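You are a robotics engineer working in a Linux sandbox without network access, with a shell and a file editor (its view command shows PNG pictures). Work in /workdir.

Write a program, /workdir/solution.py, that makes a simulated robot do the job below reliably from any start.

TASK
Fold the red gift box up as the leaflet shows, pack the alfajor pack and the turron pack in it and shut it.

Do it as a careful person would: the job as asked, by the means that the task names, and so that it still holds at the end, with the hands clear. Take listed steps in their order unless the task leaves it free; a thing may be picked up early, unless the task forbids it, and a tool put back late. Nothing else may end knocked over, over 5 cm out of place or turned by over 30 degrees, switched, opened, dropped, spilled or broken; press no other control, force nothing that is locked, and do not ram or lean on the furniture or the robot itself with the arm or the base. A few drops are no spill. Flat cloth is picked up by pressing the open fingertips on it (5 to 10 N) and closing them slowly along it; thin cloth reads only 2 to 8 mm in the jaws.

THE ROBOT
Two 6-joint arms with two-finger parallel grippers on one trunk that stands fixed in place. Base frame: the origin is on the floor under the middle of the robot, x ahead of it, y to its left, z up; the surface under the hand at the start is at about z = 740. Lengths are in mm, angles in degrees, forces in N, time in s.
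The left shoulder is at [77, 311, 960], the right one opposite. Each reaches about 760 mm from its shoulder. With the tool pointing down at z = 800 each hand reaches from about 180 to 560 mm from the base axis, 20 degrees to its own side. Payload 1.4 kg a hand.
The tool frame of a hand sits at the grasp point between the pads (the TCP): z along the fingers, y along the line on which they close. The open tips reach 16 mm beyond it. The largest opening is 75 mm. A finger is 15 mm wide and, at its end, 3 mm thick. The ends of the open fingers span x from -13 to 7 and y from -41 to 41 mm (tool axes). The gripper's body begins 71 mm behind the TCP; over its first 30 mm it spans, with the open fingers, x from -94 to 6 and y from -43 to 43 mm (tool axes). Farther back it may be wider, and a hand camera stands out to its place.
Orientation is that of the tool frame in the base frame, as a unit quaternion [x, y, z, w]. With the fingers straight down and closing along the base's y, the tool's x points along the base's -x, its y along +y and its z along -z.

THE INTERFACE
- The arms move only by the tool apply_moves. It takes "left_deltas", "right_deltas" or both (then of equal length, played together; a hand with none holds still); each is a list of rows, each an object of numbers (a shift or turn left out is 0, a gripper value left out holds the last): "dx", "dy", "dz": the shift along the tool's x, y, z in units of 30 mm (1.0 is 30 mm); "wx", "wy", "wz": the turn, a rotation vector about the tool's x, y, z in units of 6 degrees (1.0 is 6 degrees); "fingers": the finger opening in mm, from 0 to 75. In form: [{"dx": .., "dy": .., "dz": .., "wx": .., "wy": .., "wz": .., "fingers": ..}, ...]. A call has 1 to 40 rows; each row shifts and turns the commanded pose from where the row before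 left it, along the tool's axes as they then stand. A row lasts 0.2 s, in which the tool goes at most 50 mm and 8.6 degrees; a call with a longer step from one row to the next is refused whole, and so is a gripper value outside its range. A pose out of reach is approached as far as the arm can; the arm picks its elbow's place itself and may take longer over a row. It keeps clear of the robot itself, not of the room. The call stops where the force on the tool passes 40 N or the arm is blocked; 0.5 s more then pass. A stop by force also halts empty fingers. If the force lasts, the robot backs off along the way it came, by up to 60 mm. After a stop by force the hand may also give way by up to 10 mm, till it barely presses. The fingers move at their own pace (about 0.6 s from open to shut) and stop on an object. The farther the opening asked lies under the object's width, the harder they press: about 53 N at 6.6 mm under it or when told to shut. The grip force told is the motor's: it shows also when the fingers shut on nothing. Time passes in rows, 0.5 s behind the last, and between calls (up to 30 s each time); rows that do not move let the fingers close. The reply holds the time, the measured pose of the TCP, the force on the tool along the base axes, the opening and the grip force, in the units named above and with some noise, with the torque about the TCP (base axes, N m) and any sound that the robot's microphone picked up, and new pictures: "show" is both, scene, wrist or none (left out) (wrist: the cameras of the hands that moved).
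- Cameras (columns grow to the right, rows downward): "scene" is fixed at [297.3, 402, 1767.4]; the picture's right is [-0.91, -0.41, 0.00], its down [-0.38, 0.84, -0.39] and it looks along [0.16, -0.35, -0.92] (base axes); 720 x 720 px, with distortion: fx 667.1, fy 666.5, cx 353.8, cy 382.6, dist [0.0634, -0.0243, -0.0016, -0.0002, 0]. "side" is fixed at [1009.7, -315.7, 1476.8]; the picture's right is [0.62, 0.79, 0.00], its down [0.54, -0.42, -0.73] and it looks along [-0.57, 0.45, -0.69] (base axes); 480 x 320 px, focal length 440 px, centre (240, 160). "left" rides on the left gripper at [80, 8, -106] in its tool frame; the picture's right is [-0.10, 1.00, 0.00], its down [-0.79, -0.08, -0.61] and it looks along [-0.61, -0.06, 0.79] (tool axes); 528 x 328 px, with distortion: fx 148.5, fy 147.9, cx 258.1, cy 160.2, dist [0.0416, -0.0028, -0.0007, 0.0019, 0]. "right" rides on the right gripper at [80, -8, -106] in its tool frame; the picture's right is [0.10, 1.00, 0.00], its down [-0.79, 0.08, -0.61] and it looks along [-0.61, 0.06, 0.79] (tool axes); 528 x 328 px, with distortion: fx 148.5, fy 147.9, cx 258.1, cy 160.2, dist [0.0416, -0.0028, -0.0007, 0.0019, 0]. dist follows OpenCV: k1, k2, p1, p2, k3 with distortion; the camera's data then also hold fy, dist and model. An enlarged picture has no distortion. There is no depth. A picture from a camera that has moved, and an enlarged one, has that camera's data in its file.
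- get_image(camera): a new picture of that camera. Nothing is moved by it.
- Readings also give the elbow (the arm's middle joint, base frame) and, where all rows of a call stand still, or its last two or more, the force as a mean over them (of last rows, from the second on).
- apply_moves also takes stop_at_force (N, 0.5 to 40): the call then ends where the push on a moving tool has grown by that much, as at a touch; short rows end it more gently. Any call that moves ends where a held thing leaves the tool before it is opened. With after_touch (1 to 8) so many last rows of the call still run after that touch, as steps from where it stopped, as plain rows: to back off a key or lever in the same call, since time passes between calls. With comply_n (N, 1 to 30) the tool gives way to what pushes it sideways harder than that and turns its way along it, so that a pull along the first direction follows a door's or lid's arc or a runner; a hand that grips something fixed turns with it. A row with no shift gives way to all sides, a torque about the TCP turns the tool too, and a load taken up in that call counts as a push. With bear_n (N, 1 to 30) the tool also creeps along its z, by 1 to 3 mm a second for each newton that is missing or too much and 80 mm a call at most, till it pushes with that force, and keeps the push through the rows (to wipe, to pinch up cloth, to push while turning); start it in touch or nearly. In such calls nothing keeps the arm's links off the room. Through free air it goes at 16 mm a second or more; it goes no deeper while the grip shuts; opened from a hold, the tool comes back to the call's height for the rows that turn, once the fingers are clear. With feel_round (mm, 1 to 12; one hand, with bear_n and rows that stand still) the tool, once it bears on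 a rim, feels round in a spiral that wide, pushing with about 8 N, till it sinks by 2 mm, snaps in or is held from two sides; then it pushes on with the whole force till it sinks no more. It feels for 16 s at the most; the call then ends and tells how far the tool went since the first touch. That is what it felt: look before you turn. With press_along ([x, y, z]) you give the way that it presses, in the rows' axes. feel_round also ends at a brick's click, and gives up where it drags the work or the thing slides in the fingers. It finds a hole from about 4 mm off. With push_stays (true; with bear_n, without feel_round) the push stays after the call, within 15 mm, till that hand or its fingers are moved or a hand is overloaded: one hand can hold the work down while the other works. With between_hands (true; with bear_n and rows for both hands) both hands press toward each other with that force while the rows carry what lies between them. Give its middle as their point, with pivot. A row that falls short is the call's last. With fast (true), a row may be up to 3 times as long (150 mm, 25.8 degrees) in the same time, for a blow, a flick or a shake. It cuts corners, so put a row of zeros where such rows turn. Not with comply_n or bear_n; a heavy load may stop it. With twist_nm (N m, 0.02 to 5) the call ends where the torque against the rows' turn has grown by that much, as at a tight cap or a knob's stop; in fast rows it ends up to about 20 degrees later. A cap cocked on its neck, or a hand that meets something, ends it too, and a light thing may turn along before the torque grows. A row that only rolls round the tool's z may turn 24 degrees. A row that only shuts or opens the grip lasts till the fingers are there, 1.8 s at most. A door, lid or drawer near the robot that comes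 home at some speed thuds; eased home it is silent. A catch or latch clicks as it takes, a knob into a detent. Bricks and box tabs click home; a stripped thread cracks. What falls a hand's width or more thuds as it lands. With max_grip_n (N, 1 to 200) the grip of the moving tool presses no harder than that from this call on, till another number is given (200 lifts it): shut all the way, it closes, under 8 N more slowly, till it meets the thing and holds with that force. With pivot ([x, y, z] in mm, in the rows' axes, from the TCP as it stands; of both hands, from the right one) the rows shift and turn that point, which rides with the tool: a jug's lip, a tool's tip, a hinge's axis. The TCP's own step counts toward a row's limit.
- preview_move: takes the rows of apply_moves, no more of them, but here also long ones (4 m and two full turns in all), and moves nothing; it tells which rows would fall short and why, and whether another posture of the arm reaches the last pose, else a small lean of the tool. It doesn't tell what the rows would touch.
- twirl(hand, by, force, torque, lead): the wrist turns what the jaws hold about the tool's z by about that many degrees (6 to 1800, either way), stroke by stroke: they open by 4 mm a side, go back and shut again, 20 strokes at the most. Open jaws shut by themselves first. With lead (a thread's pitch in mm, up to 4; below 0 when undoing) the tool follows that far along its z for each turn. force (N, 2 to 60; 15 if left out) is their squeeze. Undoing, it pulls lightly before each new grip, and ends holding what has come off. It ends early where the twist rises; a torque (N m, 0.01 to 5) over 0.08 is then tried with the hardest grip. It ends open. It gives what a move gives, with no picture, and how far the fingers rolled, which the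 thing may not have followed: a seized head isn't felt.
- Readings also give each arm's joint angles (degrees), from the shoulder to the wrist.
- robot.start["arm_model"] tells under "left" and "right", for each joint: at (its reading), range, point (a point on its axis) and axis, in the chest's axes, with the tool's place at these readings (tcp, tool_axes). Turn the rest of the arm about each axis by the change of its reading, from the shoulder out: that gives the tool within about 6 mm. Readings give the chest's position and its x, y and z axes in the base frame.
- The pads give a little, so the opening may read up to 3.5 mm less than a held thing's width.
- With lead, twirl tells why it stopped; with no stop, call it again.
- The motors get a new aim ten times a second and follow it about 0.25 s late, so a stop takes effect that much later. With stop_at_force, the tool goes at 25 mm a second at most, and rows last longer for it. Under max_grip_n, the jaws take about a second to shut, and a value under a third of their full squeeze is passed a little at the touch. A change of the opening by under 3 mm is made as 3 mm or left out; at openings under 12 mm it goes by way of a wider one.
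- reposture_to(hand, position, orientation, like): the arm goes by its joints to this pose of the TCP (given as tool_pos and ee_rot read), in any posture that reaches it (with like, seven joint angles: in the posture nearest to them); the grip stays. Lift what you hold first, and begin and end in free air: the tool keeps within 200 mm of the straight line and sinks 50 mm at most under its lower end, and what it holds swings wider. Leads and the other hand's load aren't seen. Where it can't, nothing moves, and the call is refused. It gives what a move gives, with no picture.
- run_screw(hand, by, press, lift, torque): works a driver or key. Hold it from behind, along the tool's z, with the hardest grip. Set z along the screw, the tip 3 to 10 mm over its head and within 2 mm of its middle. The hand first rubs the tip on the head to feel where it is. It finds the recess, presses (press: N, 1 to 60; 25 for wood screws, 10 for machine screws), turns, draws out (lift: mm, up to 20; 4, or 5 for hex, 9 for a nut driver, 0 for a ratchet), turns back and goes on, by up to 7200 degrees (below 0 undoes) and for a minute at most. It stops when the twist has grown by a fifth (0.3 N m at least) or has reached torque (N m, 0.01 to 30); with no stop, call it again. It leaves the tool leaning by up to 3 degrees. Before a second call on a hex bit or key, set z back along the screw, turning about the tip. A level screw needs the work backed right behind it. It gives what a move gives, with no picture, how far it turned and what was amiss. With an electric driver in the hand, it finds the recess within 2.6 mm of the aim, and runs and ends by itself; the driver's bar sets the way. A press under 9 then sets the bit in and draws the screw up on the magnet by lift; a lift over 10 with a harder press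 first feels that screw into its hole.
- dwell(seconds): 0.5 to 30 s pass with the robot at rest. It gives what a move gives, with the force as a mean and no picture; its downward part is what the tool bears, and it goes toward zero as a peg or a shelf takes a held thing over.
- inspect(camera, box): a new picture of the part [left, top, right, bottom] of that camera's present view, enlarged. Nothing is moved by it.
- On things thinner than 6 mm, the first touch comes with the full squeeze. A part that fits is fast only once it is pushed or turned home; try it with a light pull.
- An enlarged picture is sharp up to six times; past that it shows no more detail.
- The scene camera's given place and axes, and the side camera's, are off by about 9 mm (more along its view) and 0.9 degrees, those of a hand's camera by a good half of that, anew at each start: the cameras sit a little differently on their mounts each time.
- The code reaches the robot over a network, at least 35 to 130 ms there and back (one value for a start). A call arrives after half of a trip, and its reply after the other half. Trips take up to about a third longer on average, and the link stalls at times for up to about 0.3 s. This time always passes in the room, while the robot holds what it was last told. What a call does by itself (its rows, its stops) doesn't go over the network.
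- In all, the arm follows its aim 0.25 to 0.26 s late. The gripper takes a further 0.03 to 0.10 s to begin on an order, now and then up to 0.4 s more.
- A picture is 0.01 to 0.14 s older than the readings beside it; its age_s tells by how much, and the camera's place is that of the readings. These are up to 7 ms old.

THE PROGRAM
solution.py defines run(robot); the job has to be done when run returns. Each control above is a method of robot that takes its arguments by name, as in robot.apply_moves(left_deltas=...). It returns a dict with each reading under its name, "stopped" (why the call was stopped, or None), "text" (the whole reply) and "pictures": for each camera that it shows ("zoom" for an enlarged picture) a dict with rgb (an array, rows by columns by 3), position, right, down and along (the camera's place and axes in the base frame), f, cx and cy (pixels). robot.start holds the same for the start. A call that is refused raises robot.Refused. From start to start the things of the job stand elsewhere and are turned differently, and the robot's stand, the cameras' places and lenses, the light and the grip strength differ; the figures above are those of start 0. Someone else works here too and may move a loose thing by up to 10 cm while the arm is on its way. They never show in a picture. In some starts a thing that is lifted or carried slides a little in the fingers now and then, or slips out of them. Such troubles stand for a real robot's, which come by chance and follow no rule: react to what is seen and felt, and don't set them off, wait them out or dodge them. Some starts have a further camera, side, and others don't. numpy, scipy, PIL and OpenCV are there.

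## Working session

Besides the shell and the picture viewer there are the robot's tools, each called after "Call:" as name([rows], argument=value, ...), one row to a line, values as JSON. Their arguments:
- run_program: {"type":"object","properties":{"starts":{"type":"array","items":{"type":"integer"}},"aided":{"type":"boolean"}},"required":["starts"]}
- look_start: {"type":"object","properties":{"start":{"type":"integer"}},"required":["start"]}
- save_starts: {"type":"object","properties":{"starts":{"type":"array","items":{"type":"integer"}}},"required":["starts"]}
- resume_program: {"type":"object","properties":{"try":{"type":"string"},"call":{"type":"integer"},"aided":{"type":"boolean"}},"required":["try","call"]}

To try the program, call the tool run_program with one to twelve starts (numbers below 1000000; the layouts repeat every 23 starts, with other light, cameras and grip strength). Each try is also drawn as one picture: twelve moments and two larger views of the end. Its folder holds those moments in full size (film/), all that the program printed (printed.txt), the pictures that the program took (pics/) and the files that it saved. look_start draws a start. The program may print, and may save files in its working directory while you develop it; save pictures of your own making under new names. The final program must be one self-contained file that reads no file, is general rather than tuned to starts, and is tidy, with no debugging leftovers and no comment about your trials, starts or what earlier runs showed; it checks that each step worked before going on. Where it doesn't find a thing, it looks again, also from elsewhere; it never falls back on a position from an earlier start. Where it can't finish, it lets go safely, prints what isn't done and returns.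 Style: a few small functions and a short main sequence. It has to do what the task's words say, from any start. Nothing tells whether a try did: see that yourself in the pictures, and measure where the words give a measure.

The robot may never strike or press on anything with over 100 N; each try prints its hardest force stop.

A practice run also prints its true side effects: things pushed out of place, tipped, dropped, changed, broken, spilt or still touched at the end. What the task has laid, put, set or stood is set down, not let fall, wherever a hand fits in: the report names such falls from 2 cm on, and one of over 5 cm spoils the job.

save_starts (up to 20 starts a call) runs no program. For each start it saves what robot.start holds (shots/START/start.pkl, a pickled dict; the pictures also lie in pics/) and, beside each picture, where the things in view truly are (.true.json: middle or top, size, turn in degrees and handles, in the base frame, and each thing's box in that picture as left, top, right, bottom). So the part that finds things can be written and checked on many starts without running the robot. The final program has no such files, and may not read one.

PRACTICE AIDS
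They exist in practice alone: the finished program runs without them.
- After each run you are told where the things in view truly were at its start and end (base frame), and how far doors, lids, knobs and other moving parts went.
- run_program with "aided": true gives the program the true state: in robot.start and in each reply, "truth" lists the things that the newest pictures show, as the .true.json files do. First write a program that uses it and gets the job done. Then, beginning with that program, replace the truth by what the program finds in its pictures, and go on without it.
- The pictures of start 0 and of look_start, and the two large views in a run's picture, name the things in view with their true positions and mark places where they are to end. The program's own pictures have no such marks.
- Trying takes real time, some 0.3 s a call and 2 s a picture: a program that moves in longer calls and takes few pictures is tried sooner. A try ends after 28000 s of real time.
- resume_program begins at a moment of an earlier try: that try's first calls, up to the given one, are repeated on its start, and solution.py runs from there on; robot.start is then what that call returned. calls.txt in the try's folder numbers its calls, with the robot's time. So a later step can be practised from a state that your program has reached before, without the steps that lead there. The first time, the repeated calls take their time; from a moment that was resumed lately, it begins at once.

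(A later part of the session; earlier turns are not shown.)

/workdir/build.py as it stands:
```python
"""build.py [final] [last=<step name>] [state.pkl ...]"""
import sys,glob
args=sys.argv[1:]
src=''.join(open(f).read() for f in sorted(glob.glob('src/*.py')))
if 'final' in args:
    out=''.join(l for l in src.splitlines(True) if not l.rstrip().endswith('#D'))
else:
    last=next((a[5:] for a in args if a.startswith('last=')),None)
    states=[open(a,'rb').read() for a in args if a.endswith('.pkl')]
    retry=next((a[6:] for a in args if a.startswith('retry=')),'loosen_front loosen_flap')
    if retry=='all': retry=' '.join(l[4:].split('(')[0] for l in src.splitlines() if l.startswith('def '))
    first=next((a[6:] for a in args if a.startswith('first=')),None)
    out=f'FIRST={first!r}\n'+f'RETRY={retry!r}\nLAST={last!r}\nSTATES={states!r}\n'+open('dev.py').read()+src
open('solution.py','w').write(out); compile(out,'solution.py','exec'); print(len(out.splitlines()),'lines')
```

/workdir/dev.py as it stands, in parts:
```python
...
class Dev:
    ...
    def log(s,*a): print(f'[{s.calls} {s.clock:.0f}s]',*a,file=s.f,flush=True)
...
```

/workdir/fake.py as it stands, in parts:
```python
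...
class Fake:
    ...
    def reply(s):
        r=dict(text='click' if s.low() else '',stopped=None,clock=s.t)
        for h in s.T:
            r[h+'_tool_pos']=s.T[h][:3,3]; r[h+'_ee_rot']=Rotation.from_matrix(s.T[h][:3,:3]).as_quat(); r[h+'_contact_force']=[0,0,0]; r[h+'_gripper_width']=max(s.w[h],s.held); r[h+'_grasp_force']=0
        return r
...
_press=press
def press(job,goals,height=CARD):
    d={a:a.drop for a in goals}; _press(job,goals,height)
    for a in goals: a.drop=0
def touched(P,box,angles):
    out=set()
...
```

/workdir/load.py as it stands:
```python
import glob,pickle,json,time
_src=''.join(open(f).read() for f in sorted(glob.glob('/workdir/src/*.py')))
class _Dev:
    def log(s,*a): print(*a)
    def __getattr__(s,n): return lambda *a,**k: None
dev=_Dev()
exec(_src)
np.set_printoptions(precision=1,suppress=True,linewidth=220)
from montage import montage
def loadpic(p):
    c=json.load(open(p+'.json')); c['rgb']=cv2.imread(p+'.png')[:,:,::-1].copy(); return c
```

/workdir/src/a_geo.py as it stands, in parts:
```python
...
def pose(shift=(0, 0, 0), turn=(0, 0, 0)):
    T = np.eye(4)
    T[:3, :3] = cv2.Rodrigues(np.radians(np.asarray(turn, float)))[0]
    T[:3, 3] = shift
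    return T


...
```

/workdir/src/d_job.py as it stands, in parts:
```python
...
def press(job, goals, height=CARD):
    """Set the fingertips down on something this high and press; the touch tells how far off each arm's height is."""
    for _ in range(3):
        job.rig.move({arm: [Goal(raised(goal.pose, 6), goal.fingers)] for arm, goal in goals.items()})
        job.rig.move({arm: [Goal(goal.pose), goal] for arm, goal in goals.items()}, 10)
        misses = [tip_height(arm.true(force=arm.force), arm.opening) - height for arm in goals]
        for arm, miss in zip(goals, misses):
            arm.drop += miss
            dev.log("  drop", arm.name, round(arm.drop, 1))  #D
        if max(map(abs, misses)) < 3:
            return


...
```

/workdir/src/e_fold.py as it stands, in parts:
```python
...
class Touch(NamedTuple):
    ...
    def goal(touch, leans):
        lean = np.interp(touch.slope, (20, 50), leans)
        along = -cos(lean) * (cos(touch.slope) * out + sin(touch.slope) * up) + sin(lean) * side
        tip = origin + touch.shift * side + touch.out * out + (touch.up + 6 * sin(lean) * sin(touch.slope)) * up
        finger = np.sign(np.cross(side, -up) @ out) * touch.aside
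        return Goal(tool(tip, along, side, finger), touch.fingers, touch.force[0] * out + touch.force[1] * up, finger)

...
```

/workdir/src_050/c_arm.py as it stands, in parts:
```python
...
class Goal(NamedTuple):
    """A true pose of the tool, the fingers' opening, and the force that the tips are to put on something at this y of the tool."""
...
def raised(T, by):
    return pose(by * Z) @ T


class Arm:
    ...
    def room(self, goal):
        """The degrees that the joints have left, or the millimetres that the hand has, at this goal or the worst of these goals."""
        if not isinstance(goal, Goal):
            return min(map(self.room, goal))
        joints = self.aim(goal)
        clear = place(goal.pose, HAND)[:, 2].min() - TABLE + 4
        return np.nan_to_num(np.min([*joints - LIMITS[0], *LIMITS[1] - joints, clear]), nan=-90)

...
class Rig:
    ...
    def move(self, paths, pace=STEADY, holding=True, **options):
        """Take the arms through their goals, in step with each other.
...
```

```bash
cd /workdir && export OMP_NUM_THREADS=1; python3 - <<'E'
s=open('fake.py').read()
s=s.replace("""    d={a:a.drop for a in goals}; _press(job,goals,height)
    for a in goals: a.drop=0
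""","""    job.rig.move({arm: [Goal(raised(goal.pose, 6), goal.fingers)] for arm, goal in goals.items()})
    job.rig.move({arm: [Goal(goal.pose), Goal(goal.pose,goal.fingers)] for arm, goal in goals.items()}, 10)
    assert all(a.room(g)>0 for a,g in goals.items())
""").replace("r[h+'_contact_force']=[0,0,0]","r[h+'_contact_force']=[0,0,10]")
open('fake.py','w').write(s)
E
time python3 t28.py "range(23)"
```

```text
0 t=387 raise_front_wall [ 12 259 228 174  11  30]
1 t=395 raise_front_wall [ 12 259 229 174  11  30]
2 t=401 raise_front_wall [ 12 259 250 173  11  30]
3 t=390 raise_back_wall [  4 300 197 262  52   8]; raise_front_wall [ 12 259 229 174  11  30]
4 t=388 raise_front_wall [ 12 259 238 174  11  30]
5 t=389 raise_front_wall [ 12 259 229 174  11  30]
6 t=397 raise_front_wall [ 12 259 229 174  11  30]
7 t=388 raise_front_wall [ 12 259 300 172  10  30]; pack_alfajor [  3 259 226 409  99  42]
8 t=387 raise_front_wall [ 12 259 250 173  11  30]
9 t=387 raise_front_wall [ 12 259 229 174  11  30]
10 t=386 raise_front_wall [ 12 259 229 174  11  30]
11 t=393 raise_front_wall [ 12 259 229 174  11  30]
12 t=391 raise_front_wall [ 12 259 246 173  11  30]
13 t=388 raise_front_wall [ 12 259 229 174  11  30]
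14 t=389 raise_front_wall [ 12 259 229 174  11  30]
15 t=389 raise_front_wall [ 12 259 229 174  11  30]; pack_alfajor [  4 259 197 388  99  42]; shut_lid [  3 259 300 302  98  88]
16 t=389 raise_front_wall [ 12 259 258 173  11  30]
17 t=389 raise_front_wall [ 12 259 229 174  11  30]
18 t=396 raise_front_wall [ 12 259 234 174  11  30]
19 t=387 raise_front_wall [ 12 259 229 174  11  30]
20 t=395 raise_front_wall [ 12 259 229 174  11  30]
21 t=397 raise_front_wall [ 11 259 290 173  10  30]
22 t=385 raise_front_wall [ 12 259 200 174  11  30]
real	0m57.364s
user	1m50.519s
sys	0m0.200s
```

```bash
cd /workdir && python3 build.py retry=all
```

```text
1479 lines
```

Call:
run_program(starts=[0,3,7,15,22,4,13,17], aided=true)

```text
start 0: the program ran to its end; ended at 181 s after 122 calls; force stops 0; side effects: sweet box left dust is still touched; sweet box left back ear is still touched; picture: runs/052_start0/film.png
truly, at the start (base frame, mm): red gift box middle [480.0, 84.0, 741.0], turned 8.0 degrees; alfajor pack middle [490.0, -194.0, 758.0], turned 90.0 degrees; red gift box inside top [479.0, 88.0, 743.0], turned 8.0 degrees; turron pack middle [400.0, -194.0, 758.0], turned 90.0 degrees; sweets board middle [445.0, -194.0, 744.0], turned 90.0 degrees; red gift box tuck flap middle [443.0, 349.0, 741.0], turned to -0.0 degrees (shut 90.0, open 0.0); red gift box left front ear middle [377.0, -21.0, 741.0], turned to -0.0 degrees (shut 90.0, open 0.0); red gift box front wall middle [493.0, -6.0, 741.0], turned to 0.0 degrees (shut 90.0, open 0.0); red gift box left lid wing middle [350.0, 250.0, 741.0], turned to 0.0 degrees (shut 90.0, open 0.0); red gift box lid middle [455.0, 264.0, 741.0], turned to -0.0 degrees (shut 90.0, open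 0.0); red gift box left inner wall middle [285.0, 57.0, 741.0], turned to 0.0 degrees (shut 90.0, open 0.0); red gift box left wall top middle [320.0, 62.0, 741.0], turned to 0.0 degrees (shut 90.0, open 0.0); red gift box left outer wall middle [355.0, 67.0, 741.0], turned to -0.0 degrees (shut 90.0, open 0.0); red gift box right lid wing middle [560.0, 279.0, 741.0], turned to 0.0 degrees (shut 90.0, open 0.0); red gift box right front ear middle [608.0, 11.0, 741.0], turned to -0.0 degrees (shut 90.0, open 0.0); red gift box left back ear middle [353.0, 158.0, 741.0], turned to 0.0 degrees (shut 90.0, open 0.0)
truly, at the end (base frame, mm): red gift box middle [298.0, -57.0, 745.0], turned 31.0 degrees; alfajor pack middle [490.0, -199.0, 758.0], turned 94.0 degrees; red gift box inside top [296.0, -53.0, 747.0], turned 31.0 degrees; turron pack middle [378.0, -312.0, 755.0], turned 127.0 degrees; red gift box left front ear middle [232.0, -176.0, 772.0], turned to -0.2 degrees (shut 90.0, open 0.0); red gift box left inner wall middle [129.0, -158.0, 737.0], turned to 0.4 degrees (shut 90.0, open 0.0); red gift box left wall top middle [159.0, -140.0, 738.0], turned to 0.3 degrees (shut 90.0, open 0.0); red gift box tuck flap middle [300.0, -73.0, 909.0], turned to 8.5 degrees (shut 90.0, open 0.0); red gift box left outer wall middle [190.0, -122.0, 740.0], turned to -0.8 degrees (shut 90.0, open 0.0); red gift box front wall middle [332.0, -116.0, 778.0], turned to 70.7 degrees (shut 90.0, open 0.0); sweets board middle [444.0, -204.0, 744.0], turned 95.0 degrees; red gift box left lid wing middle [184.0, -54.0, 859.0], turned to -64.5 degrees (shut 90.0, open 0.0)
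truly, parts that move: red gift box tuck flap turns from 90 (shut) to 0 (open) degrees: -0 at the start, -13 to 54.6 on the way, 8.5 at the end; red gift box left front ear turns from 90 (shut) to 0 (open) degrees: -0 at the start, -0.2 to 0.1 on the way, -0.2 at the end; red gift box front wall turns from 90 (shut) to 0 (open) degrees: 0 at the start, 0 to 133.1 on the way, 70.7 at the end; red gift box left lid wing turns from 90 (shut) to 0 (open) degrees: 0 at the start, -101.6 to 0.1 on the way, -64.5 at the end; red gift box lid turns from 90 (shut) to 0 (open) degrees: -0 at the start, -0.5 to 90.9 on the way, 67.5 at the end; red gift box left inner wall turns from 90 (shut) to 0 (open) degrees: 0 at the start, 0 to 0.4 on the way, 0.4 at the end; red gift box left wall top turns from 90 (shut) to 0 (open) degrees: 0 at the start, 0 to 0.3 on the way, 0.3 at the end; red gift box left outer wall turns from 90 (shut) to 0 (open) degrees: -0 at the start, -1.8 to 1.3 on the way, -0.8 at the end
Stopped while fold_left_ears: the left hand cannot reach [ 339. -152.  892.]. Not done: fold_left_ears, fold_right_ears, close_right_side, close_left_side, pack_alfajor, pack_turron, fold_flap, fold_wings, lead_wings_in, shut_lid.

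start 3: the program ran to its end; ended at 435 s after 271 calls; force stops 2, the hardest at 40 N; side effects: none; picture: runs/052_start3/film.png
truly, at the start (base frame, mm): red gift box middle [480.0, 198.0, 741.0], turned -34.0 degrees; alfajor pack middle [366.0, -137.0, 758.0], turned -51.0 degrees; red gift box inside top [482.0, 202.0, 743.0], turned -34.0 degrees; turron pack middle [436.0, -81.0, 758.0], turned -51.0 degrees; red gift box left front ear middle [333.0, 188.0, 741.0], turned to -0.0 degrees (shut 90.0, open 0.0); red gift box left outer wall middle [375.0, 268.0, 741.0], turned to -0.0 degrees (shut 90.0, open 0.0); red gift box left wall top middle [345.0, 288.0, 741.0], turned to 0.0 degrees (shut 90.0, open 0.0); red gift box left inner wall middle [316.0, 308.0, 741.0], turned to 0.0 degrees (shut 90.0, open 0.0); sweets board middle [401.0, -109.0, 744.0], turned -51.0 degrees; red gift box front wall middle [429.0, 122.0, 741.0], turned to 0.0 degrees (shut 90.0, open 0.0); red gift box left back ear middle [433.0, 338.0, 741.0], turned to 0.0 degrees (shut 90.0, open 0.0); red gift box back wall middle [531.0, 275.0, 741.0], turned to -0.0 degrees (shut 90.0, open 0.0); red gift box left lid wing middle [493.0, 409.0, 741.0], turned to 0.0 degrees (shut 90.0, open 0.0); red gift box right front ear middle [527.0, 59.0, 741.0], turned to -0.0 degrees (shut 90.0, open 0.0); red gift box right outer wall middle [585.0, 128.0, 741.0], turned to -0.0 degrees (shut 90.0, open 0.0); red gift box lid middle [581.0, 349.0, 741.0], turned to -0.0 degrees (shut 90.0, open 0.0)
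truly, at the end (base frame, mm): red gift box middle [447.0, 213.0, 741.0], turned -69.0 degrees; alfajor pack middle [366.0, -138.0, 758.0], turned -52.0 degrees; red gift box inside top [451.0, 215.0, 743.0], turned -69.0 degrees; turron pack middle [436.0, -82.0, 758.0], turned -52.0 degrees; red gift box left inner wall middle [378.0, 398.0, 743.0], turned to 0.8 degrees (shut 90.0, open 0.0); red gift box left wall top middle [390.0, 365.0, 742.0], turned to 0.7 degrees (shut 90.0, open 0.0); red gift box left lid wing middle [484.0, 337.0, 863.0], turned to 31.3 degrees (shut 90.0, open 0.0); red gift box left front ear middle [367.0, 292.0, 779.0], turned to 62.0 degrees (shut 90.0, open 0.0); red gift box left outer wall middle [403.0, 331.0, 742.0], turned to 0.0 degrees (shut 90.0, open 0.0); red gift box left back ear middle [458.0, 336.0, 776.0], turned to 38.5 degrees (shut 90.0, open 0.0); red gift box tuck flap middle [547.0, 251.0, 944.0], turned to -0.7 degrees (shut 90.0, open 0.0); red gift box front wall middle [382.0, 189.0, 772.0], turned to 70.4 degrees (shut 90.0, open 0.0); red gift box lid middle [532.0, 245.0, 860.0], turned to 7.7 degrees (shut 90.0, open 0.0); red gift box back wall middle [512.0, 238.0, 772.0], turned to 71.6 degrees (shut 90.0, open 0.0)
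truly, parts that move: red gift box left front ear turns from 90 (shut) to 0 (open) degrees: -0 at the start, -0 to 135.1 on the way, 62 at the end; red gift box left outer wall turns from 90 (shut) to 0 (open) degrees: -0 at the start, -0.9 to 4.9 on the way, 0 at the end; red gift box left wall top turns from 90 (shut) to 0 (open) degrees: 0 at the start, -0.5 to 1.9 on the way, 0.7 at the end; red gift box left inner wall turns from 90 (shut) to 0 (open) degrees: 0 at the start, -0.2 to 1.2 on the way, 0.8 at the end; red gift box front wall turns from 90 (shut) to 0 (open) degrees: 0 at the start, 0 to 132.1 on the way, 70.4 at the end; red gift box left back ear turns from 90 (shut) to 0 (open) degrees: 0 at the start, -11.1 to 96.1 on the way, 38.5 at the end; red gift box back wall turns from 90 (shut) to 0 (open) degrees: -0 at the start, -0.1 to 141.4 on the way, 71.6 at the end; red gift box left lid wing turns from 90 (shut) to 0 (open) degrees: 0 at the start, -0.2 to 72.4 on the way, 31.3 at the end
Stopped while close_right_side: the finger missed the back wall's ear. Not done: close_right_side, close_left_side, pack_alfajor, pack_turron, fold_flap, fold_wings, lead_wings_in, shut_lid.

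start 7: the program ran to its end; ended at 187 s after 131 calls; force stops 0; side effects: none; picture: runs/052_start7/film.png
truly, at the start (base frame, mm): red gift box middle [497.0, 104.0, 741.0], turned -3.0 degrees; alfajor pack middle [556.0, -221.0, 758.0], turned 104.0 degrees; red gift box inside top [497.0, 108.0, 743.0], turned -3.0 degrees; turron pack middle [469.0, -243.0, 758.0], turned 104.0 degrees; red gift box left lid wing middle [400.0, 292.0, 741.0], turned to 0.0 degrees (shut 90.0, open 0.0); red gift box tuck flap middle [511.0, 372.0, 741.0], turned to -0.0 degrees (shut 90.0, open 0.0); red gift box left back ear middle [386.0, 200.0, 741.0], turned to 0.0 degrees (shut 90.0, open 0.0); red gift box lid middle [506.0, 286.0, 741.0], turned to -0.0 degrees (shut 90.0, open 0.0); sweets board middle [512.0, -232.0, 744.0], turned 104.0 degrees; red gift box left inner wall middle [300.0, 114.0, 741.0], turned to -0.0 degrees (shut 90.0, open 0.0); red gift box back wall middle [502.0, 196.0, 741.0], turned to -0.0 degrees (shut 90.0, open 0.0); red gift box left wall top middle [335.0, 113.0, 741.0], turned to -0.0 degrees (shut 90.0, open 0.0); red gift box left outer wall middle [371.0, 111.0, 741.0], turned to -0.0 degrees (shut 90.0, open 0.0)
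truly, at the end (base frame, mm): red gift box middle [431.0, 0.0, 828.0], turned -36.0 degrees; alfajor pack middle [556.0, -221.0, 758.0], turned 104.0 degrees; red gift box inside top [429.0, -3.0, 830.0], turned -36.0 degrees; turron pack middle [469.0, -244.0, 758.0], turned 104.0 degrees; red gift box tuck flap middle [306.0, -171.0, 756.0], turned to -4.0 degrees (shut 90.0, open 0.0); red gift box left inner wall middle [272.0, 117.0, 829.0], turned to -1.0 degrees (shut 90.0, open 0.0); red gift box right lid wing middle [434.0, -175.0, 803.0], turned to 0.1 degrees (shut 90.0, open 0.0); red gift box lid middle [349.0, -112.0, 803.0], turned to -0.9 degrees (shut 90.0, open 0.0); red gift box left wall top middle [300.0, 96.0, 828.0], turned to -1.0 degrees (shut 90.0, open 0.0); sweets board middle [512.0, -232.0, 744.0], turned 104.0 degrees
truly, parts that move: red gift box left lid wing turns from 90 (shut) to 0 (open) degrees: 0 at the start, 0 to 6 on the way, 1.4 at the end; red gift box tuck flap turns from 90 (shut) to 0 (open) degrees: -0 at the start, -28.4 to 55.8 on the way, -4 at the end; red gift box left back ear turns from 90 (shut) to 0 (open) degrees: 0 at the start, -8.8 to 0 on the way, -0.7 at the end; red gift box lid turns from 90 (shut) to 0 (open) degrees: -0 at the start, -9.9 to 16.1 on the way, -0.9 at the end; red gift box left inner wall turns from 90 (shut) to 0 (open) degrees: -0 at the start, -1.1 to -0 on the way, -1 at the end; red gift box back wall turns from 90 (shut) to 0 (open) degrees: -0 at the start, -0.1 to 139.2 on the way, 84.9 at the end; red gift box left wall top turns from 90 (shut) to 0 (open) degrees: -0 at the start, -1.4 to -0 on the way, -1 at the end; red gift box left outer wall turns from 90 (shut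) to 0 (open) degrees: -0 at the start, -2.7 to 0.8 on the way, -1 at the end
Stopped while fold_left_ears: the left hand cannot reach [491.  19. 892.]. Not done: fold_left_ears, fold_right_ears, close_right_side, close_left_side, pack_alfajor, pack_turron, fold_flap, fold_wings, lead_wings_in, shut_lid.

start 15: the program ran to its end; ended at 222 s after 159 calls; force stops 0; side effects: none; picture: runs/052_start15/film.png
truly, at the start (base frame, mm): red gift box middle [415.0, 187.0, 741.0], turned -57.0 degrees; alfajor pack middle [351.0, -62.0, 758.0], turned -149.0 degrees; red gift box inside top [418.0, 189.0, 743.0], turned -57.0 degrees; turron pack middle [397.0, -140.0, 758.0], turned -149.0 degrees; red gift box left inner wall middle [308.0, 353.0, 741.0], turned to 0.0 degrees (shut 90.0, open 0.0); red gift box left wall top middle [327.0, 323.0, 741.0], turned to 0.0 degrees (shut 90.0, open 0.0); red gift box left outer wall middle [347.0, 293.0, 741.0], turned to -0.0 degrees (shut 90.0, open 0.0); red gift box left back ear middle [428.0, 334.0, 741.0], turned to 0.0 degrees (shut 90.0, open 0.0); red gift box left front ear middle [276.0, 236.0, 741.0], turned to -0.0 degrees (shut 90.0, open 0.0); red gift box left lid wing middle [510.0, 375.0, 741.0], turned to 0.0 degrees (shut 90.0, open 0.0); sweets board middle [374.0, -101.0, 744.0], turned -149.0 degrees; red gift box back wall middle [492.0, 237.0, 741.0], turned to -0.0 degrees (shut 90.0, open 0.0); red gift box front wall middle [338.0, 138.0, 741.0], turned to 0.0 degrees (shut 90.0, open 0.0)
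truly, at the end (base frame, mm): red gift box middle [346.0, 68.0, 742.0], turned 16.0 degrees; alfajor pack middle [350.0, -68.0, 758.0], turned -151.0 degrees; red gift box inside top [345.0, 72.0, 743.0], turned 16.0 degrees; turron pack middle [397.0, -142.0, 758.0], turned -149.0 degrees; red gift box tuck flap middle [329.0, 125.0, 950.0], turned to 2.1 degrees (shut 90.0, open 0.0); red gift box lid middle [328.0, 130.0, 863.0], turned to 9.1 degrees (shut 90.0, open 0.0); red gift box right lid wing middle [430.0, 160.0, 864.0], turned to -0.8 degrees (shut 90.0, open 0.0); red gift box left lid wing middle [226.0, 100.0, 864.0], turned to -0.2 degrees (shut 90.0, open 0.0); red gift box back wall middle [328.0, 129.0, 774.0], turned to 83.4 degrees (shut 90.0, open 0.0); red gift box right back ear middle [439.0, 163.0, 772.0], turned to -4.3 degrees (shut 90.0, open 0.0); red gift box left back ear middle [216.0, 98.0, 772.0], turned to -4.5 degrees (shut 90.0, open 0.0)
truly, parts that move: red gift box left inner wall turns from 90 (shut) to 0 (open) degrees: 0 at the start, -1.4 to 0 on the way, -1.4 at the end; red gift box left wall top turns from 90 (shut) to 0 (open) degrees: 0 at the start, -1.4 to 0 on the way, -1.4 at the end; red gift box left outer wall turns from 90 (shut) to 0 (open) degrees: -0 at the start, -5.2 to 1.5 on the way, -2.9 at the end; red gift box left back ear turns from 90 (shut) to 0 (open) degrees: 0 at the start, -4.7 to 0.2 on the way, -4.5 at the end; red gift box left front ear turns from 90 (shut) to 0 (open) degrees: -0 at the start, -1 to 0.5 on the way, -1 at the end; red gift box left lid wing turns from 90 (shut) to 0 (open) degrees: 0 at the start, -0.2 to 0.2 on the way, -0.2 at the end; red gift box back wall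 turns from 90 (shut) to 0 (open) degrees: -0 at the start, -0.1 to 144.1 on the way, 83.4 at the end; red gift box front wall turns from 90 (shut) to 0 (open) degrees: 0 at the start, 0 to 134.7 on the way, 68.2 at the end
Stopped while fold_left_ears: the front wall is not between the fingers. Not done: fold_left_ears, fold_right_ears, close_right_side, close_left_side, pack_alfajor, pack_turron, fold_flap, fold_wings, lead_wings_in, shut_lid.

start 22: the program ran to its end; ended at 400 s after 327 calls; force stops 1, the hardest at 44 N; side effects: none; picture: runs/052_start22/film.png
truly, at the start (base frame, mm): red gift box middle [393.0, 79.0, 741.0], turned -51.0 degrees; alfajor pack middle [373.0, -326.0, 758.0], turned -20.0 degrees; red gift box inside top [396.0, 82.0, 743.0], turned -51.0 degrees; turron pack middle [403.0, -242.0, 758.0], turned -20.0 degrees; red gift box left front ear middle [250.0, 112.0, 741.0], turned to -0.0 degrees (shut 90.0, open 0.0); sweets board middle [388.0, -284.0, 744.0], turned -20.0 degrees; red gift box front wall middle [323.0, 21.0, 741.0], turned to 0.0 degrees (shut 90.0, open 0.0); red gift box left outer wall middle [314.0, 177.0, 741.0], turned to -0.0 degrees (shut 90.0, open 0.0); red gift box left wall top middle [291.0, 204.0, 741.0], turned to 0.0 degrees (shut 90.0, open 0.0); red gift box left inner wall middle [269.0, 232.0, 741.0], turned to 0.0 degrees (shut 90.0, open 0.0); red gift box right front ear middle [397.0, -68.0, 741.0], turned to -0.0 degrees (shut 90.0, open 0.0); red gift box left back ear middle [390.0, 226.0, 741.0], turned to 0.0 degrees (shut 90.0, open 0.0); red gift box back wall middle [464.0, 137.0, 741.0], turned to -0.0 degrees (shut 90.0, open 0.0); red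 gift box right outer wall middle [473.0, -18.0, 741.0], turned to -0.0 degrees (shut 90.0, open 0.0); red gift box right wall top middle [496.0, -46.0, 741.0], turned to 0.0 degrees (shut 90.0, open 0.0); red gift box right inner wall middle [518.0, -73.0, 741.0], turned to 0.0 degrees (shut 90.0, open 0.0)
truly, at the end (base frame, mm): red gift box middle [305.0, -14.0, 742.0], turned -51.0 degrees; alfajor pack middle [361.0, -360.0, 758.0], turned -18.0 degrees; red gift box inside top [308.0, -12.0, 744.0], turned -51.0 degrees; turron pack middle [389.0, -274.0, 758.0], turned -18.0 degrees; sweets board middle [375.0, -318.0, 744.0], turned -18.0 degrees; red gift box left lid wing middle [298.0, 115.0, 865.0], turned to -14.1 degrees (shut 90.0, open 0.0); red gift box left inner wall middle [181.0, 139.0, 742.0], turned to 0.6 degrees (shut 90.0, open 0.0); red gift box left back ear middle [281.0, 116.0, 774.0], turned to -1.0 degrees (shut 90.0, open 0.0); red gift box left wall top middle [203.0, 112.0, 742.0], turned to 0.9 degrees (shut 90.0, open 0.0); red gift box right front ear middle [316.0, -155.0, 764.0], turned to 1.3 degrees (shut 90.0, open 0.0); red gift box left outer wall middle [226.0, 84.0, 742.0], turned to -1.6 degrees (shut 90.0, open 0.0); red gift box tuck flap middle [363.0, 31.0, 950.0], turned to 0.0 degrees (shut 90.0, open 0.0)
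truly, parts that move: red gift box left front ear turns from 90 (shut) to 0 (open) degrees: -0 at the start, -11.7 to 0.3 on the way, -0.4 at the end; red gift box front wall turns from 90 (shut) to 0 (open) degrees: 0 at the start, 0 to 135.3 on the way, 50.5 at the end; red gift box left outer wall turns from 90 (shut) to 0 (open) degrees: -0 at the start, -16.2 to 1.4 on the way, -1.6 at the end; red gift box left wall top turns from 90 (shut) to 0 (open) degrees: 0 at the start, -7.9 to 0.9 on the way, 0.9 at the end; red gift box left inner wall turns from 90 (shut) to 0 (open) degrees: 0 at the start, 0 to 0.6 on the way, 0.6 at the end; red gift box right front ear turns from 90 (shut) to 0 (open) degrees: -0 at the start, -1.9 to 13 on the way, 1.3 at the end; red gift box left back ear turns from 90 (shut) to 0 (open) degrees: 0 at the start, -12.7 to 0.3 on the way, -1 at the end; red gift box back wall turns from 90 (shut) to 0 (open) degrees: -0 at the start, -0.2 to 142.2 on the way, 108.8 at the end
Stopped while fold_left_ears: a move was cut short: a pose was out of reach. Not done: fold_left_ears, fold_right_ears, close_right_side, close_left_side, pack_alfajor, pack_turron, fold_flap, fold_wings, lead_wings_in, shut_lid.

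start 4: the program ran to its end; ended at 19 s after 21 calls; force stops 0; side effects: none; picture: runs/052_start4/film.png
truly, at the start (base frame, mm): red gift box middle [465.0, 211.0, 741.0], turned -8.0 degrees; alfajor pack middle [456.0, -183.0, 758.0], turned 44.0 degrees; red gift box inside top [465.0, 215.0, 743.0], turned -8.0 degrees; turron pack middle [394.0, -119.0, 758.0], turned 44.0 degrees; red gift box left outer wall middle [340.0, 229.0, 741.0], turned to -0.0 degrees (shut 90.0, open 0.0); red gift box left wall top middle [305.0, 234.0, 741.0], turned to -0.0 degrees (shut 90.0, open 0.0); red gift box left inner wall middle [270.0, 240.0, 741.0], turned to -0.0 degrees (shut 90.0, open 0.0); red gift box left front ear middle [337.0, 139.0, 741.0], turned to -0.0 degrees (shut 90.0, open 0.0); red gift box left back ear middle [363.0, 317.0, 741.0], turned to 0.0 degrees (shut 90.0, open 0.0); red gift box front wall middle [451.0, 121.0, 741.0], turned to 0.0 degrees (shut 90.0, open 0.0); red gift box back wall middle [478.0, 302.0, 741.0], turned to -0.0 degrees (shut 90.0, open 0.0); red gift box left lid wing middle [386.0, 406.0, 741.0], turned to 0.0 degrees (shut 90.0, open 0.0); red gift box lid middle [491.0, 390.0, 741.0], turned to -0.0 degrees (shut 90.0, open 0.0); red gift box right outer wall middle [589.0, 192.0, 741.0], turned to -0.0 degrees (shut 90.0, open 0.0); red gift box right front ear middle [567.0, 105.0, 741.0], turned to -0.0 degrees (shut 90.0, open 0.0); red gift box right back ear middle [593.0, 283.0, 741.0], turned to 0.0 degrees (shut 90.0, open 0.0)
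truly, at the end (base frame, mm): red gift box middle [465.0, 211.0, 741.0], turned -8.0 degrees; alfajor pack middle [456.0, -183.0, 758.0], turned 44.0 degrees; red gift box inside top [465.0, 215.0, 743.0], turned -8.0 degrees; turron pack middle [394.0, -119.0, 758.0], turned 44.0 degrees; red gift box left lid wing middle [386.0, 406.0, 741.0], turned to 0.0 degrees (shut 90.0, open 0.0); red gift box left back ear middle [363.0, 317.0, 741.0], turned to 0.0 degrees (shut 90.0, open 0.0); red gift box left inner wall middle [270.0, 240.0, 741.0], turned to -0.0 degrees (shut 90.0, open 0.0); red gift box left wall top middle [305.0, 234.0, 741.0], turned to -0.0 degrees (shut 90.0, open 0.0); red gift box tuck flap middle [504.0, 476.0, 741.0], turned to -0.0 degrees (shut 90.0, open 0.0); red gift box left outer wall middle [340.0, 229.0, 741.0], turned to -0.0 degrees (shut 90.0, open 0.0); red gift box lid middle [491.0, 390.0, 741.0], turned to -0.0 degrees (shut 90.0, open 0.0); red gift box back wall middle [478.0, 302.0, 741.0], turned to -0.0 degrees (shut 90.0, open 0.0); red gift box left front ear middle [337.0, 139.0, 741.0], turned to -0.0 degrees (shut 90.0, open 0.0)
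truly, parts that move: red gift box left outer wall turns from 90 (shut) to 0 (open) degrees: -0 at the start, -0 to -0 on the way, -0 at the end; red gift box left wall top turns from 90 (shut) to 0 (open) degrees: -0 at the start, -0 to -0 on the way, -0 at the end; red gift box left inner wall turns from 90 (shut) to 0 (open) degrees: -0 at the start, -0 to -0 on the way, -0 at the end; red gift box left front ear turns from 90 (shut) to 0 (open) degrees: -0 at the start, -0 to -0 on the way, -0 at the end; red gift box left back ear turns from 90 (shut) to 0 (open) degrees: 0 at the start, 0 to 0 on the way, 0 at the end; red gift box front wall turns from 90 (shut) to 0 (open) degrees: 0 at the start, 0 to 0 on the way, 0 at the end; red gift box back wall turns from 90 (shut) to 0 (open) degrees: -0 at the start, -0 to -0 on the way, -0 at the end; red gift box left lid wing turns from 90 (shut) to 0 (open) degrees: 0 at the start, 0 to 0 on the way, 0 at the end
Stopped while survey: the flat box is not to be seen. Not done: survey, learn_arms, loosen_front, loosen_flap, raise_back_wall, raise_front_wall, fold_left_ears, fold_right_ears, close_right_side, close_left_side, pack_alfajor, pack_turron, fold_flap, fold_wings, lead_wings_in, shut_lid.

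start 13: the program ran to its end; ended at 189 s after 133 calls; force stops 1, the hardest at 40 N; side effects: none; picture: runs/052_start13/film.png
truly, at the start (base frame, mm): red gift box middle [387.0, 36.0, 741.0], turned -50.0 degrees; alfajor pack middle [360.0, -260.0, 758.0], turned -177.0 degrees; red gift box inside top [390.0, 38.0, 743.0], turned -50.0 degrees; turron pack middle [365.0, -350.0, 758.0], turned -177.0 degrees; red gift box left front ear middle [243.0, 66.0, 741.0], turned to -0.0 degrees (shut 90.0, open 0.0); red gift box front wall middle [318.0, -24.0, 741.0], turned to 0.0 degrees (shut 90.0, open 0.0); red gift box left outer wall middle [305.0, 131.0, 741.0], turned to -0.0 degrees (shut 90.0, open 0.0); red gift box left wall top middle [282.0, 159.0, 741.0], turned to 0.0 degrees (shut 90.0, open 0.0); red gift box left inner wall middle [259.0, 186.0, 741.0], turned to 0.0 degrees (shut 90.0, open 0.0); red gift box left back ear middle [380.0, 183.0, 741.0], turned to 0.0 degrees (shut 90.0, open 0.0); sweets board middle [362.0, -305.0, 744.0], turned -177.0 degrees; red gift box back wall middle [457.0, 95.0, 741.0], turned to -0.0 degrees (shut 90.0, open 0.0); red gift box right front ear middle [394.0, -111.0, 741.0], turned to -0.0 degrees (shut 90.0, open 0.0); red gift box right outer wall middle [469.0, -60.0, 741.0], turned to -0.0 degrees (shut 90.0, open 0.0); red gift box right wall top middle [492.0, -88.0, 741.0], turned to 0.0 degrees (shut 90.0, open 0.0); red gift box right back ear middle [531.0, 6.0, 741.0], turned to 0.0 degrees (shut 90.0, open 0.0)
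truly, at the end (base frame, mm): red gift box middle [327.0, -149.0, 741.0], turned 3.0 degrees; alfajor pack middle [360.0, -260.0, 758.0], turned -177.0 degrees; red gift box inside top [327.0, -145.0, 743.0], turned 3.0 degrees; turron pack middle [365.0, -350.0, 758.0], turned -177.0 degrees; sweets board middle [362.0, -305.0, 744.0], turned -177.0 degrees; red gift box left front ear middle [215.0, -221.0, 772.0], turned to -0.2 degrees (shut 90.0, open 0.0); red gift box front wall middle [331.0, -215.0, 773.0], turned to 77.0 degrees (shut 90.0, open 0.0); red gift box left outer wall middle [201.0, -155.0, 742.0], turned to 0.0 degrees (shut 90.0, open 0.0); red gift box left wall top middle [166.0, -157.0, 742.0], turned to -0.0 degrees (shut 90.0, open 0.0); red gift box right front ear middle [447.0, -209.0, 772.0], turned to -0.2 degrees (shut 90.0, open 0.0); red gift box left inner wall middle [130.0, -159.0, 741.0], turned to -0.0 degrees (shut 90.0, open 0.0); red gift box left lid wing middle [217.0, -76.0, 863.0], turned to 0.2 degrees (shut 90.0, open 0.0); red gift box tuck flap middle [323.0, -59.0, 948.0], turned to 1.2 degrees (shut 90.0, open 0.0); red gift box lid middle [323.0, -71.0, 862.0], turned to 1.3 degrees (shut 90.0, open 0.0); red gift box left back ear middle [208.0, -90.0, 772.0], turned to -1.3 degrees (shut 90.0, open 0.0)
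truly, parts that move: red gift box left front ear turns from 90 (shut) to 0 (open) degrees: -0 at the start, -0.2 to 0.3 on the way, -0.2 at the end; red gift box front wall turns from 90 (shut) to 0 (open) degrees: 0 at the start, 0 to 134.2 on the way, 77 at the end; red gift box left outer wall turns from 90 (shut) to 0 (open) degrees: -0 at the start, -0 to 1.3 on the way, 0 at the end; red gift box left wall top turns from 90 (shut) to 0 (open) degrees: 0 at the start, 0 to 0 on the way, -0 at the end; red gift box left inner wall turns from 90 (shut) to 0 (open) degrees: 0 at the start, 0 to 0 on the way, -0 at the end; red gift box left back ear turns from 90 (shut) to 0 (open) degrees: 0 at the start, -12.6 to 0.3 on the way, -1.3 at the end; red gift box back wall turns from 90 (shut) to 0 (open) degrees: -0 at the start, -0.1 to 141 on the way, 104.6 at the end; red gift box right front ear turns from 90 (shut) to 0 (open) degrees: -0 at the start, -0.2 to 0.1 on the way, -0.2 at the end
Stopped while fold_left_ears: the left hand cannot reach [ 305. -224.  892.]. Not done: fold_left_ears, fold_right_ears, close_right_side, close_left_side, pack_alfajor, pack_turron, fold_flap, fold_wings, lead_wings_in, shut_lid.

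start 17: the program ran to its end; ended at 602 s after 364 calls; force stops 0; side effects: none; picture: runs/052_start17/film.png
truly, at the start (base frame, mm): red gift box middle [345.0, 132.0, 741.0], turned -22.0 degrees; alfajor pack middle [337.0, -234.0, 758.0], turned -94.0 degrees; red gift box inside top [346.0, 135.0, 743.0], turned -22.0 degrees; turron pack middle [427.0, -240.0, 758.0], turned -94.0 degrees; red gift box front wall middle [310.0, 47.0, 741.0], turned to 0.0 degrees (shut 90.0, open 0.0); red gift box left outer wall middle [228.0, 180.0, 741.0], turned to -0.0 degrees (shut 90.0, open 0.0); red gift box back wall middle [380.0, 216.0, 741.0], turned to -0.0 degrees (shut 90.0, open 0.0); red gift box left front ear middle [203.0, 93.0, 741.0], turned to -0.0 degrees (shut 90.0, open 0.0); red gift box left wall top middle [195.0, 193.0, 741.0], turned to -0.0 degrees (shut 90.0, open 0.0); red gift box left back ear middle [272.0, 259.0, 741.0], turned to 0.0 degrees (shut 90.0, open 0.0); red gift box right outer wall middle [461.0, 84.0, 741.0], turned to -0.0 degrees (shut 90.0, open 0.0); red gift box right front ear middle [418.0, 4.0, 741.0], turned to -0.0 degrees (shut 90.0, open 0.0); red gift box left inner wall middle [163.0, 207.0, 741.0], turned to -0.0 degrees (shut 90.0, open 0.0); red gift box right back ear middle [487.0, 171.0, 741.0], turned to 0.0 degrees (shut 90.0, open 0.0); red gift box right wall top middle [494.0, 70.0, 741.0], turned to 0.0 degrees (shut 90.0, open 0.0); red gift box lid middle [414.0, 299.0, 741.0], turned to -0.0 degrees (shut 90.0, open 0.0)
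truly, at the end (base frame, mm): red gift box middle [467.0, 123.0, 741.0], turned -89.0 degrees; alfajor pack middle [467.0, 160.0, 753.0], turned -178.0 degrees; red gift box inside top [471.0, 123.0, 743.0], turned -89.0 degrees; turron pack middle [469.0, 88.0, 753.0], turned -180.0 degrees; sweets board middle [382.0, -237.0, 744.0], turned -94.0 degrees; red gift box left wall top middle [465.0, 213.0, 807.0], turned to 84.9 degrees (shut 90.0, open 0.0); red gift box left front ear middle [433.0, 213.0, 772.0], turned to 89.5 degrees (shut 90.0, open 0.0); red gift box left lid wing middle [460.0, 206.0, 812.0], turned to 88.5 degrees (shut 90.0, open 0.0); red gift box left outer wall middle [465.0, 217.0, 774.0], turned to 89.6 degrees (shut 90.0, open 0.0); red gift box left inner wall middle [465.0, 209.0, 775.0], turned to 94.4 degrees (shut 90.0, open 0.0); red gift box tuck flap middle [395.0, 122.0, 850.0], turned to 44.1 degrees (shut 90.0, open 0.0); red gift box left back ear middle [497.0, 214.0, 772.0], turned to 89.5 degrees (shut 90.0, open 0.0)
truly, parts that move: red gift box front wall turns from 90 (shut) to 0 (open) degrees: 0 at the start, 0 to 134.1 on the way, 91.1 at the end; red gift box left outer wall turns from 90 (shut) to 0 (open) degrees: -0 at the start, -0.1 to 90.4 on the way, 89.6 at the end; red gift box back wall turns from 90 (shut) to 0 (open) degrees: -0 at the start, -0.1 to 138.7 on the way, 91.2 at the end; red gift box left front ear turns from 90 (shut) to 0 (open) degrees: -0 at the start, -0 to 136.8 on the way, 89.5 at the end; red gift box left wall top turns from 90 (shut) to 0 (open) degrees: -0 at the start, -0.3 to 98.2 on the way, 84.9 at the end; red gift box left back ear turns from 90 (shut) to 0 (open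) degrees: 0 at the start, -7.8 to 134.2 on the way, 89.5 at the end; red gift box right outer wall turns from 90 (shut) to 0 (open) degrees: -0 at the start, -0 to 95.2 on the way, 89.7 at the end; red gift box right front ear turns from 90 (shut) to 0 (open) degrees: -0 at the start, -0.1 to 132.2 on the way, 89.5 at the end
Stopped while shut_lid: the right hand cannot reach [451. 318. 859.]. Not done: shut_lid.
```

```bash
cd /workdir; cat > ov.sh <<'E'
#!/bin/bash
# ov.sh <run no>: failures and sounds per start
for d in /workdir/runs/$1*; do echo "${d##*/}: $(grep -E "FAILED|!!| room |before end" $d/log.txt | grep -v "click, click" | sed -E 's/=== state before //; s/ call [0-9]+//; s/ \(the readings.*//; s/the commanded pose.*//; s/  +/ /g' | cut -c1-130 | tr '\n' ';')"; done
E
chmod +x ov.sh; ./ov.sh 052
```

```text
052_start0: [2 2s] box [504. 80.] 8 room 260.0 760.0 -128.16421962684436;[100 153s] FAILED fold_left_ears the left hand cannot reach [ 329. -184. 892.];[109 166s] !! left hand out of reach, approached as far as the arm can: row 11 (row 11: the arm would meet the robot's body; short;[109 166s] FAILED fold_left_ears a move was cut short: a pose was out of reach;[112 170s] !! left hand out of reach, approached as far as the arm can: row 4 (row 4: joint 4 at its end (1 is at the shoulder); s;[117 176s] FAILED fold_left_ears the left hand cannot reach [ 339. -152. 892.];
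052_start13: [2 2s] box [376. 44.] -48 room 176.0 656.0 -196.2086501952233;[42 53s] !! stopped in row 15 (right hand): the force on the tool passed its limit at 40 N;[42 53s] FAILED loosen_front a move was cut short: stopped in row 15 (right hand): the force on the tool passed its limit at 40 N;[112 167s] FAILED fold_left_ears the left hand cannot reach [ 314. -239. 892.];[120 177s] FAILED fold_left_ears the left hand cannot reach [ 304. -222. 892.];[128 184s] FAILED fold_left_ears the left hand cannot reach [ 305. -224. 892.];
052_start15: [2 1s] box [420. 200.] -56 room 244.0 696.0 27.50301740966794;[122 184s] FAILED fold_left_ears the box does not stay in its place;[139 199s] FAILED fold_left_ears the box does not stay in its place;[154 215s] FAILED fold_left_ears the front wall is not between the fingers;
052_start17: [2 2s] box [344. 120.] -20 room 192.0 652.0 -174.12931481396976;[106 167s] FAILED fold_left_ears the box is not to be seen;[345 584s] FAILED shut_lid the lid is not shut;[352 589s] FAILED shut_lid the right hand cannot reach [451. 318. 859.];[359 596s] FAILED shut_lid the right hand cannot reach [451. 318. 859.];
052_start22: [2 2s] box [376. 108.] -52 room 160.0 620.0 -141.19074220791902;[60 77s] !! stopped in row 18 (left hand): the held thing left the tool; ;[61 78s] !! stopped in row 1 (left hand): the held thing left the tool; ;[130 159s] FAILED loosen_flap the flap slipped off the fingertip;[190 216s] FAILED loosen_flap the flap slipped off the fingertip;[241 271s] !! stopped in row 5 (left hand): the held thing left the tool; ;[292 364s] FAILED fold_left_ears the box does not stay in its place;[310 381s] !! left hand out of reach, approached as far as the arm can: row 2 (row 2: the arm would meet the robot's body; short b;[310 381s] !! stopped in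 row 3 (left hand): the force on the tool passed its limit at 44 N;[310 381s] FAILED fold_left_ears a move was cut short: stopped in row 3 (left hand): the force on the tool passed its limit at 44 ;[322 394s] !! left hand out of reach, approached as far as the arm can: row 2 (row 2: the arm would meet the robot's body; short b;[322 394s] FAILED fold_left_ears a move was cut short: a pose was out of reach;
052_start3: [2 2s] box [476. 176.] -32 room 240.0 724.0 -19.047116886016553;[52 68s] !! stopped in row 4 (left hand): the force on the tool passed its limit at 40 N;[52 68s] FAILED loosen_front a move was cut short: stopped in row 4 (left hand): the force on the tool passed its limit at 40 N;[112 174s] FAILED fold_left_ears the box is not to be seen;[127 191s] !! stopped in row 5 (left hand): the force on the tool passed its limit at 40 N;[127 191s] FAILED fold_left_ears a move was cut short: stopped in row 5 (left hand): the force on the tool passed its limit at 40 ;[246 394s] FAILED close_right_side the tabs did not click home;[256 413s] FAILED close_right_side the finger missed the back wall's ear;[266 429s] FAILED close_right_side the finger missed the back wall's ear;
052_start4: [2 2s] FAILED survey the flat box is not to be seen;[9 8s] FAILED survey the flat box is not to be seen;[16 14s] FAILED survey the flat box is not to be seen;
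052_start7: [2 2s] box [520. 92.] -4 room 348.0 868.0 -155.64182335460944;[103 155s] FAILED fold_left_ears the box does not stay in its place;[118 172s] FAILED fold_left_ears the front wall is not between the fingers;[126 182s] FAILED fold_left_ears the left hand cannot reach [491. 19. 892.];
```

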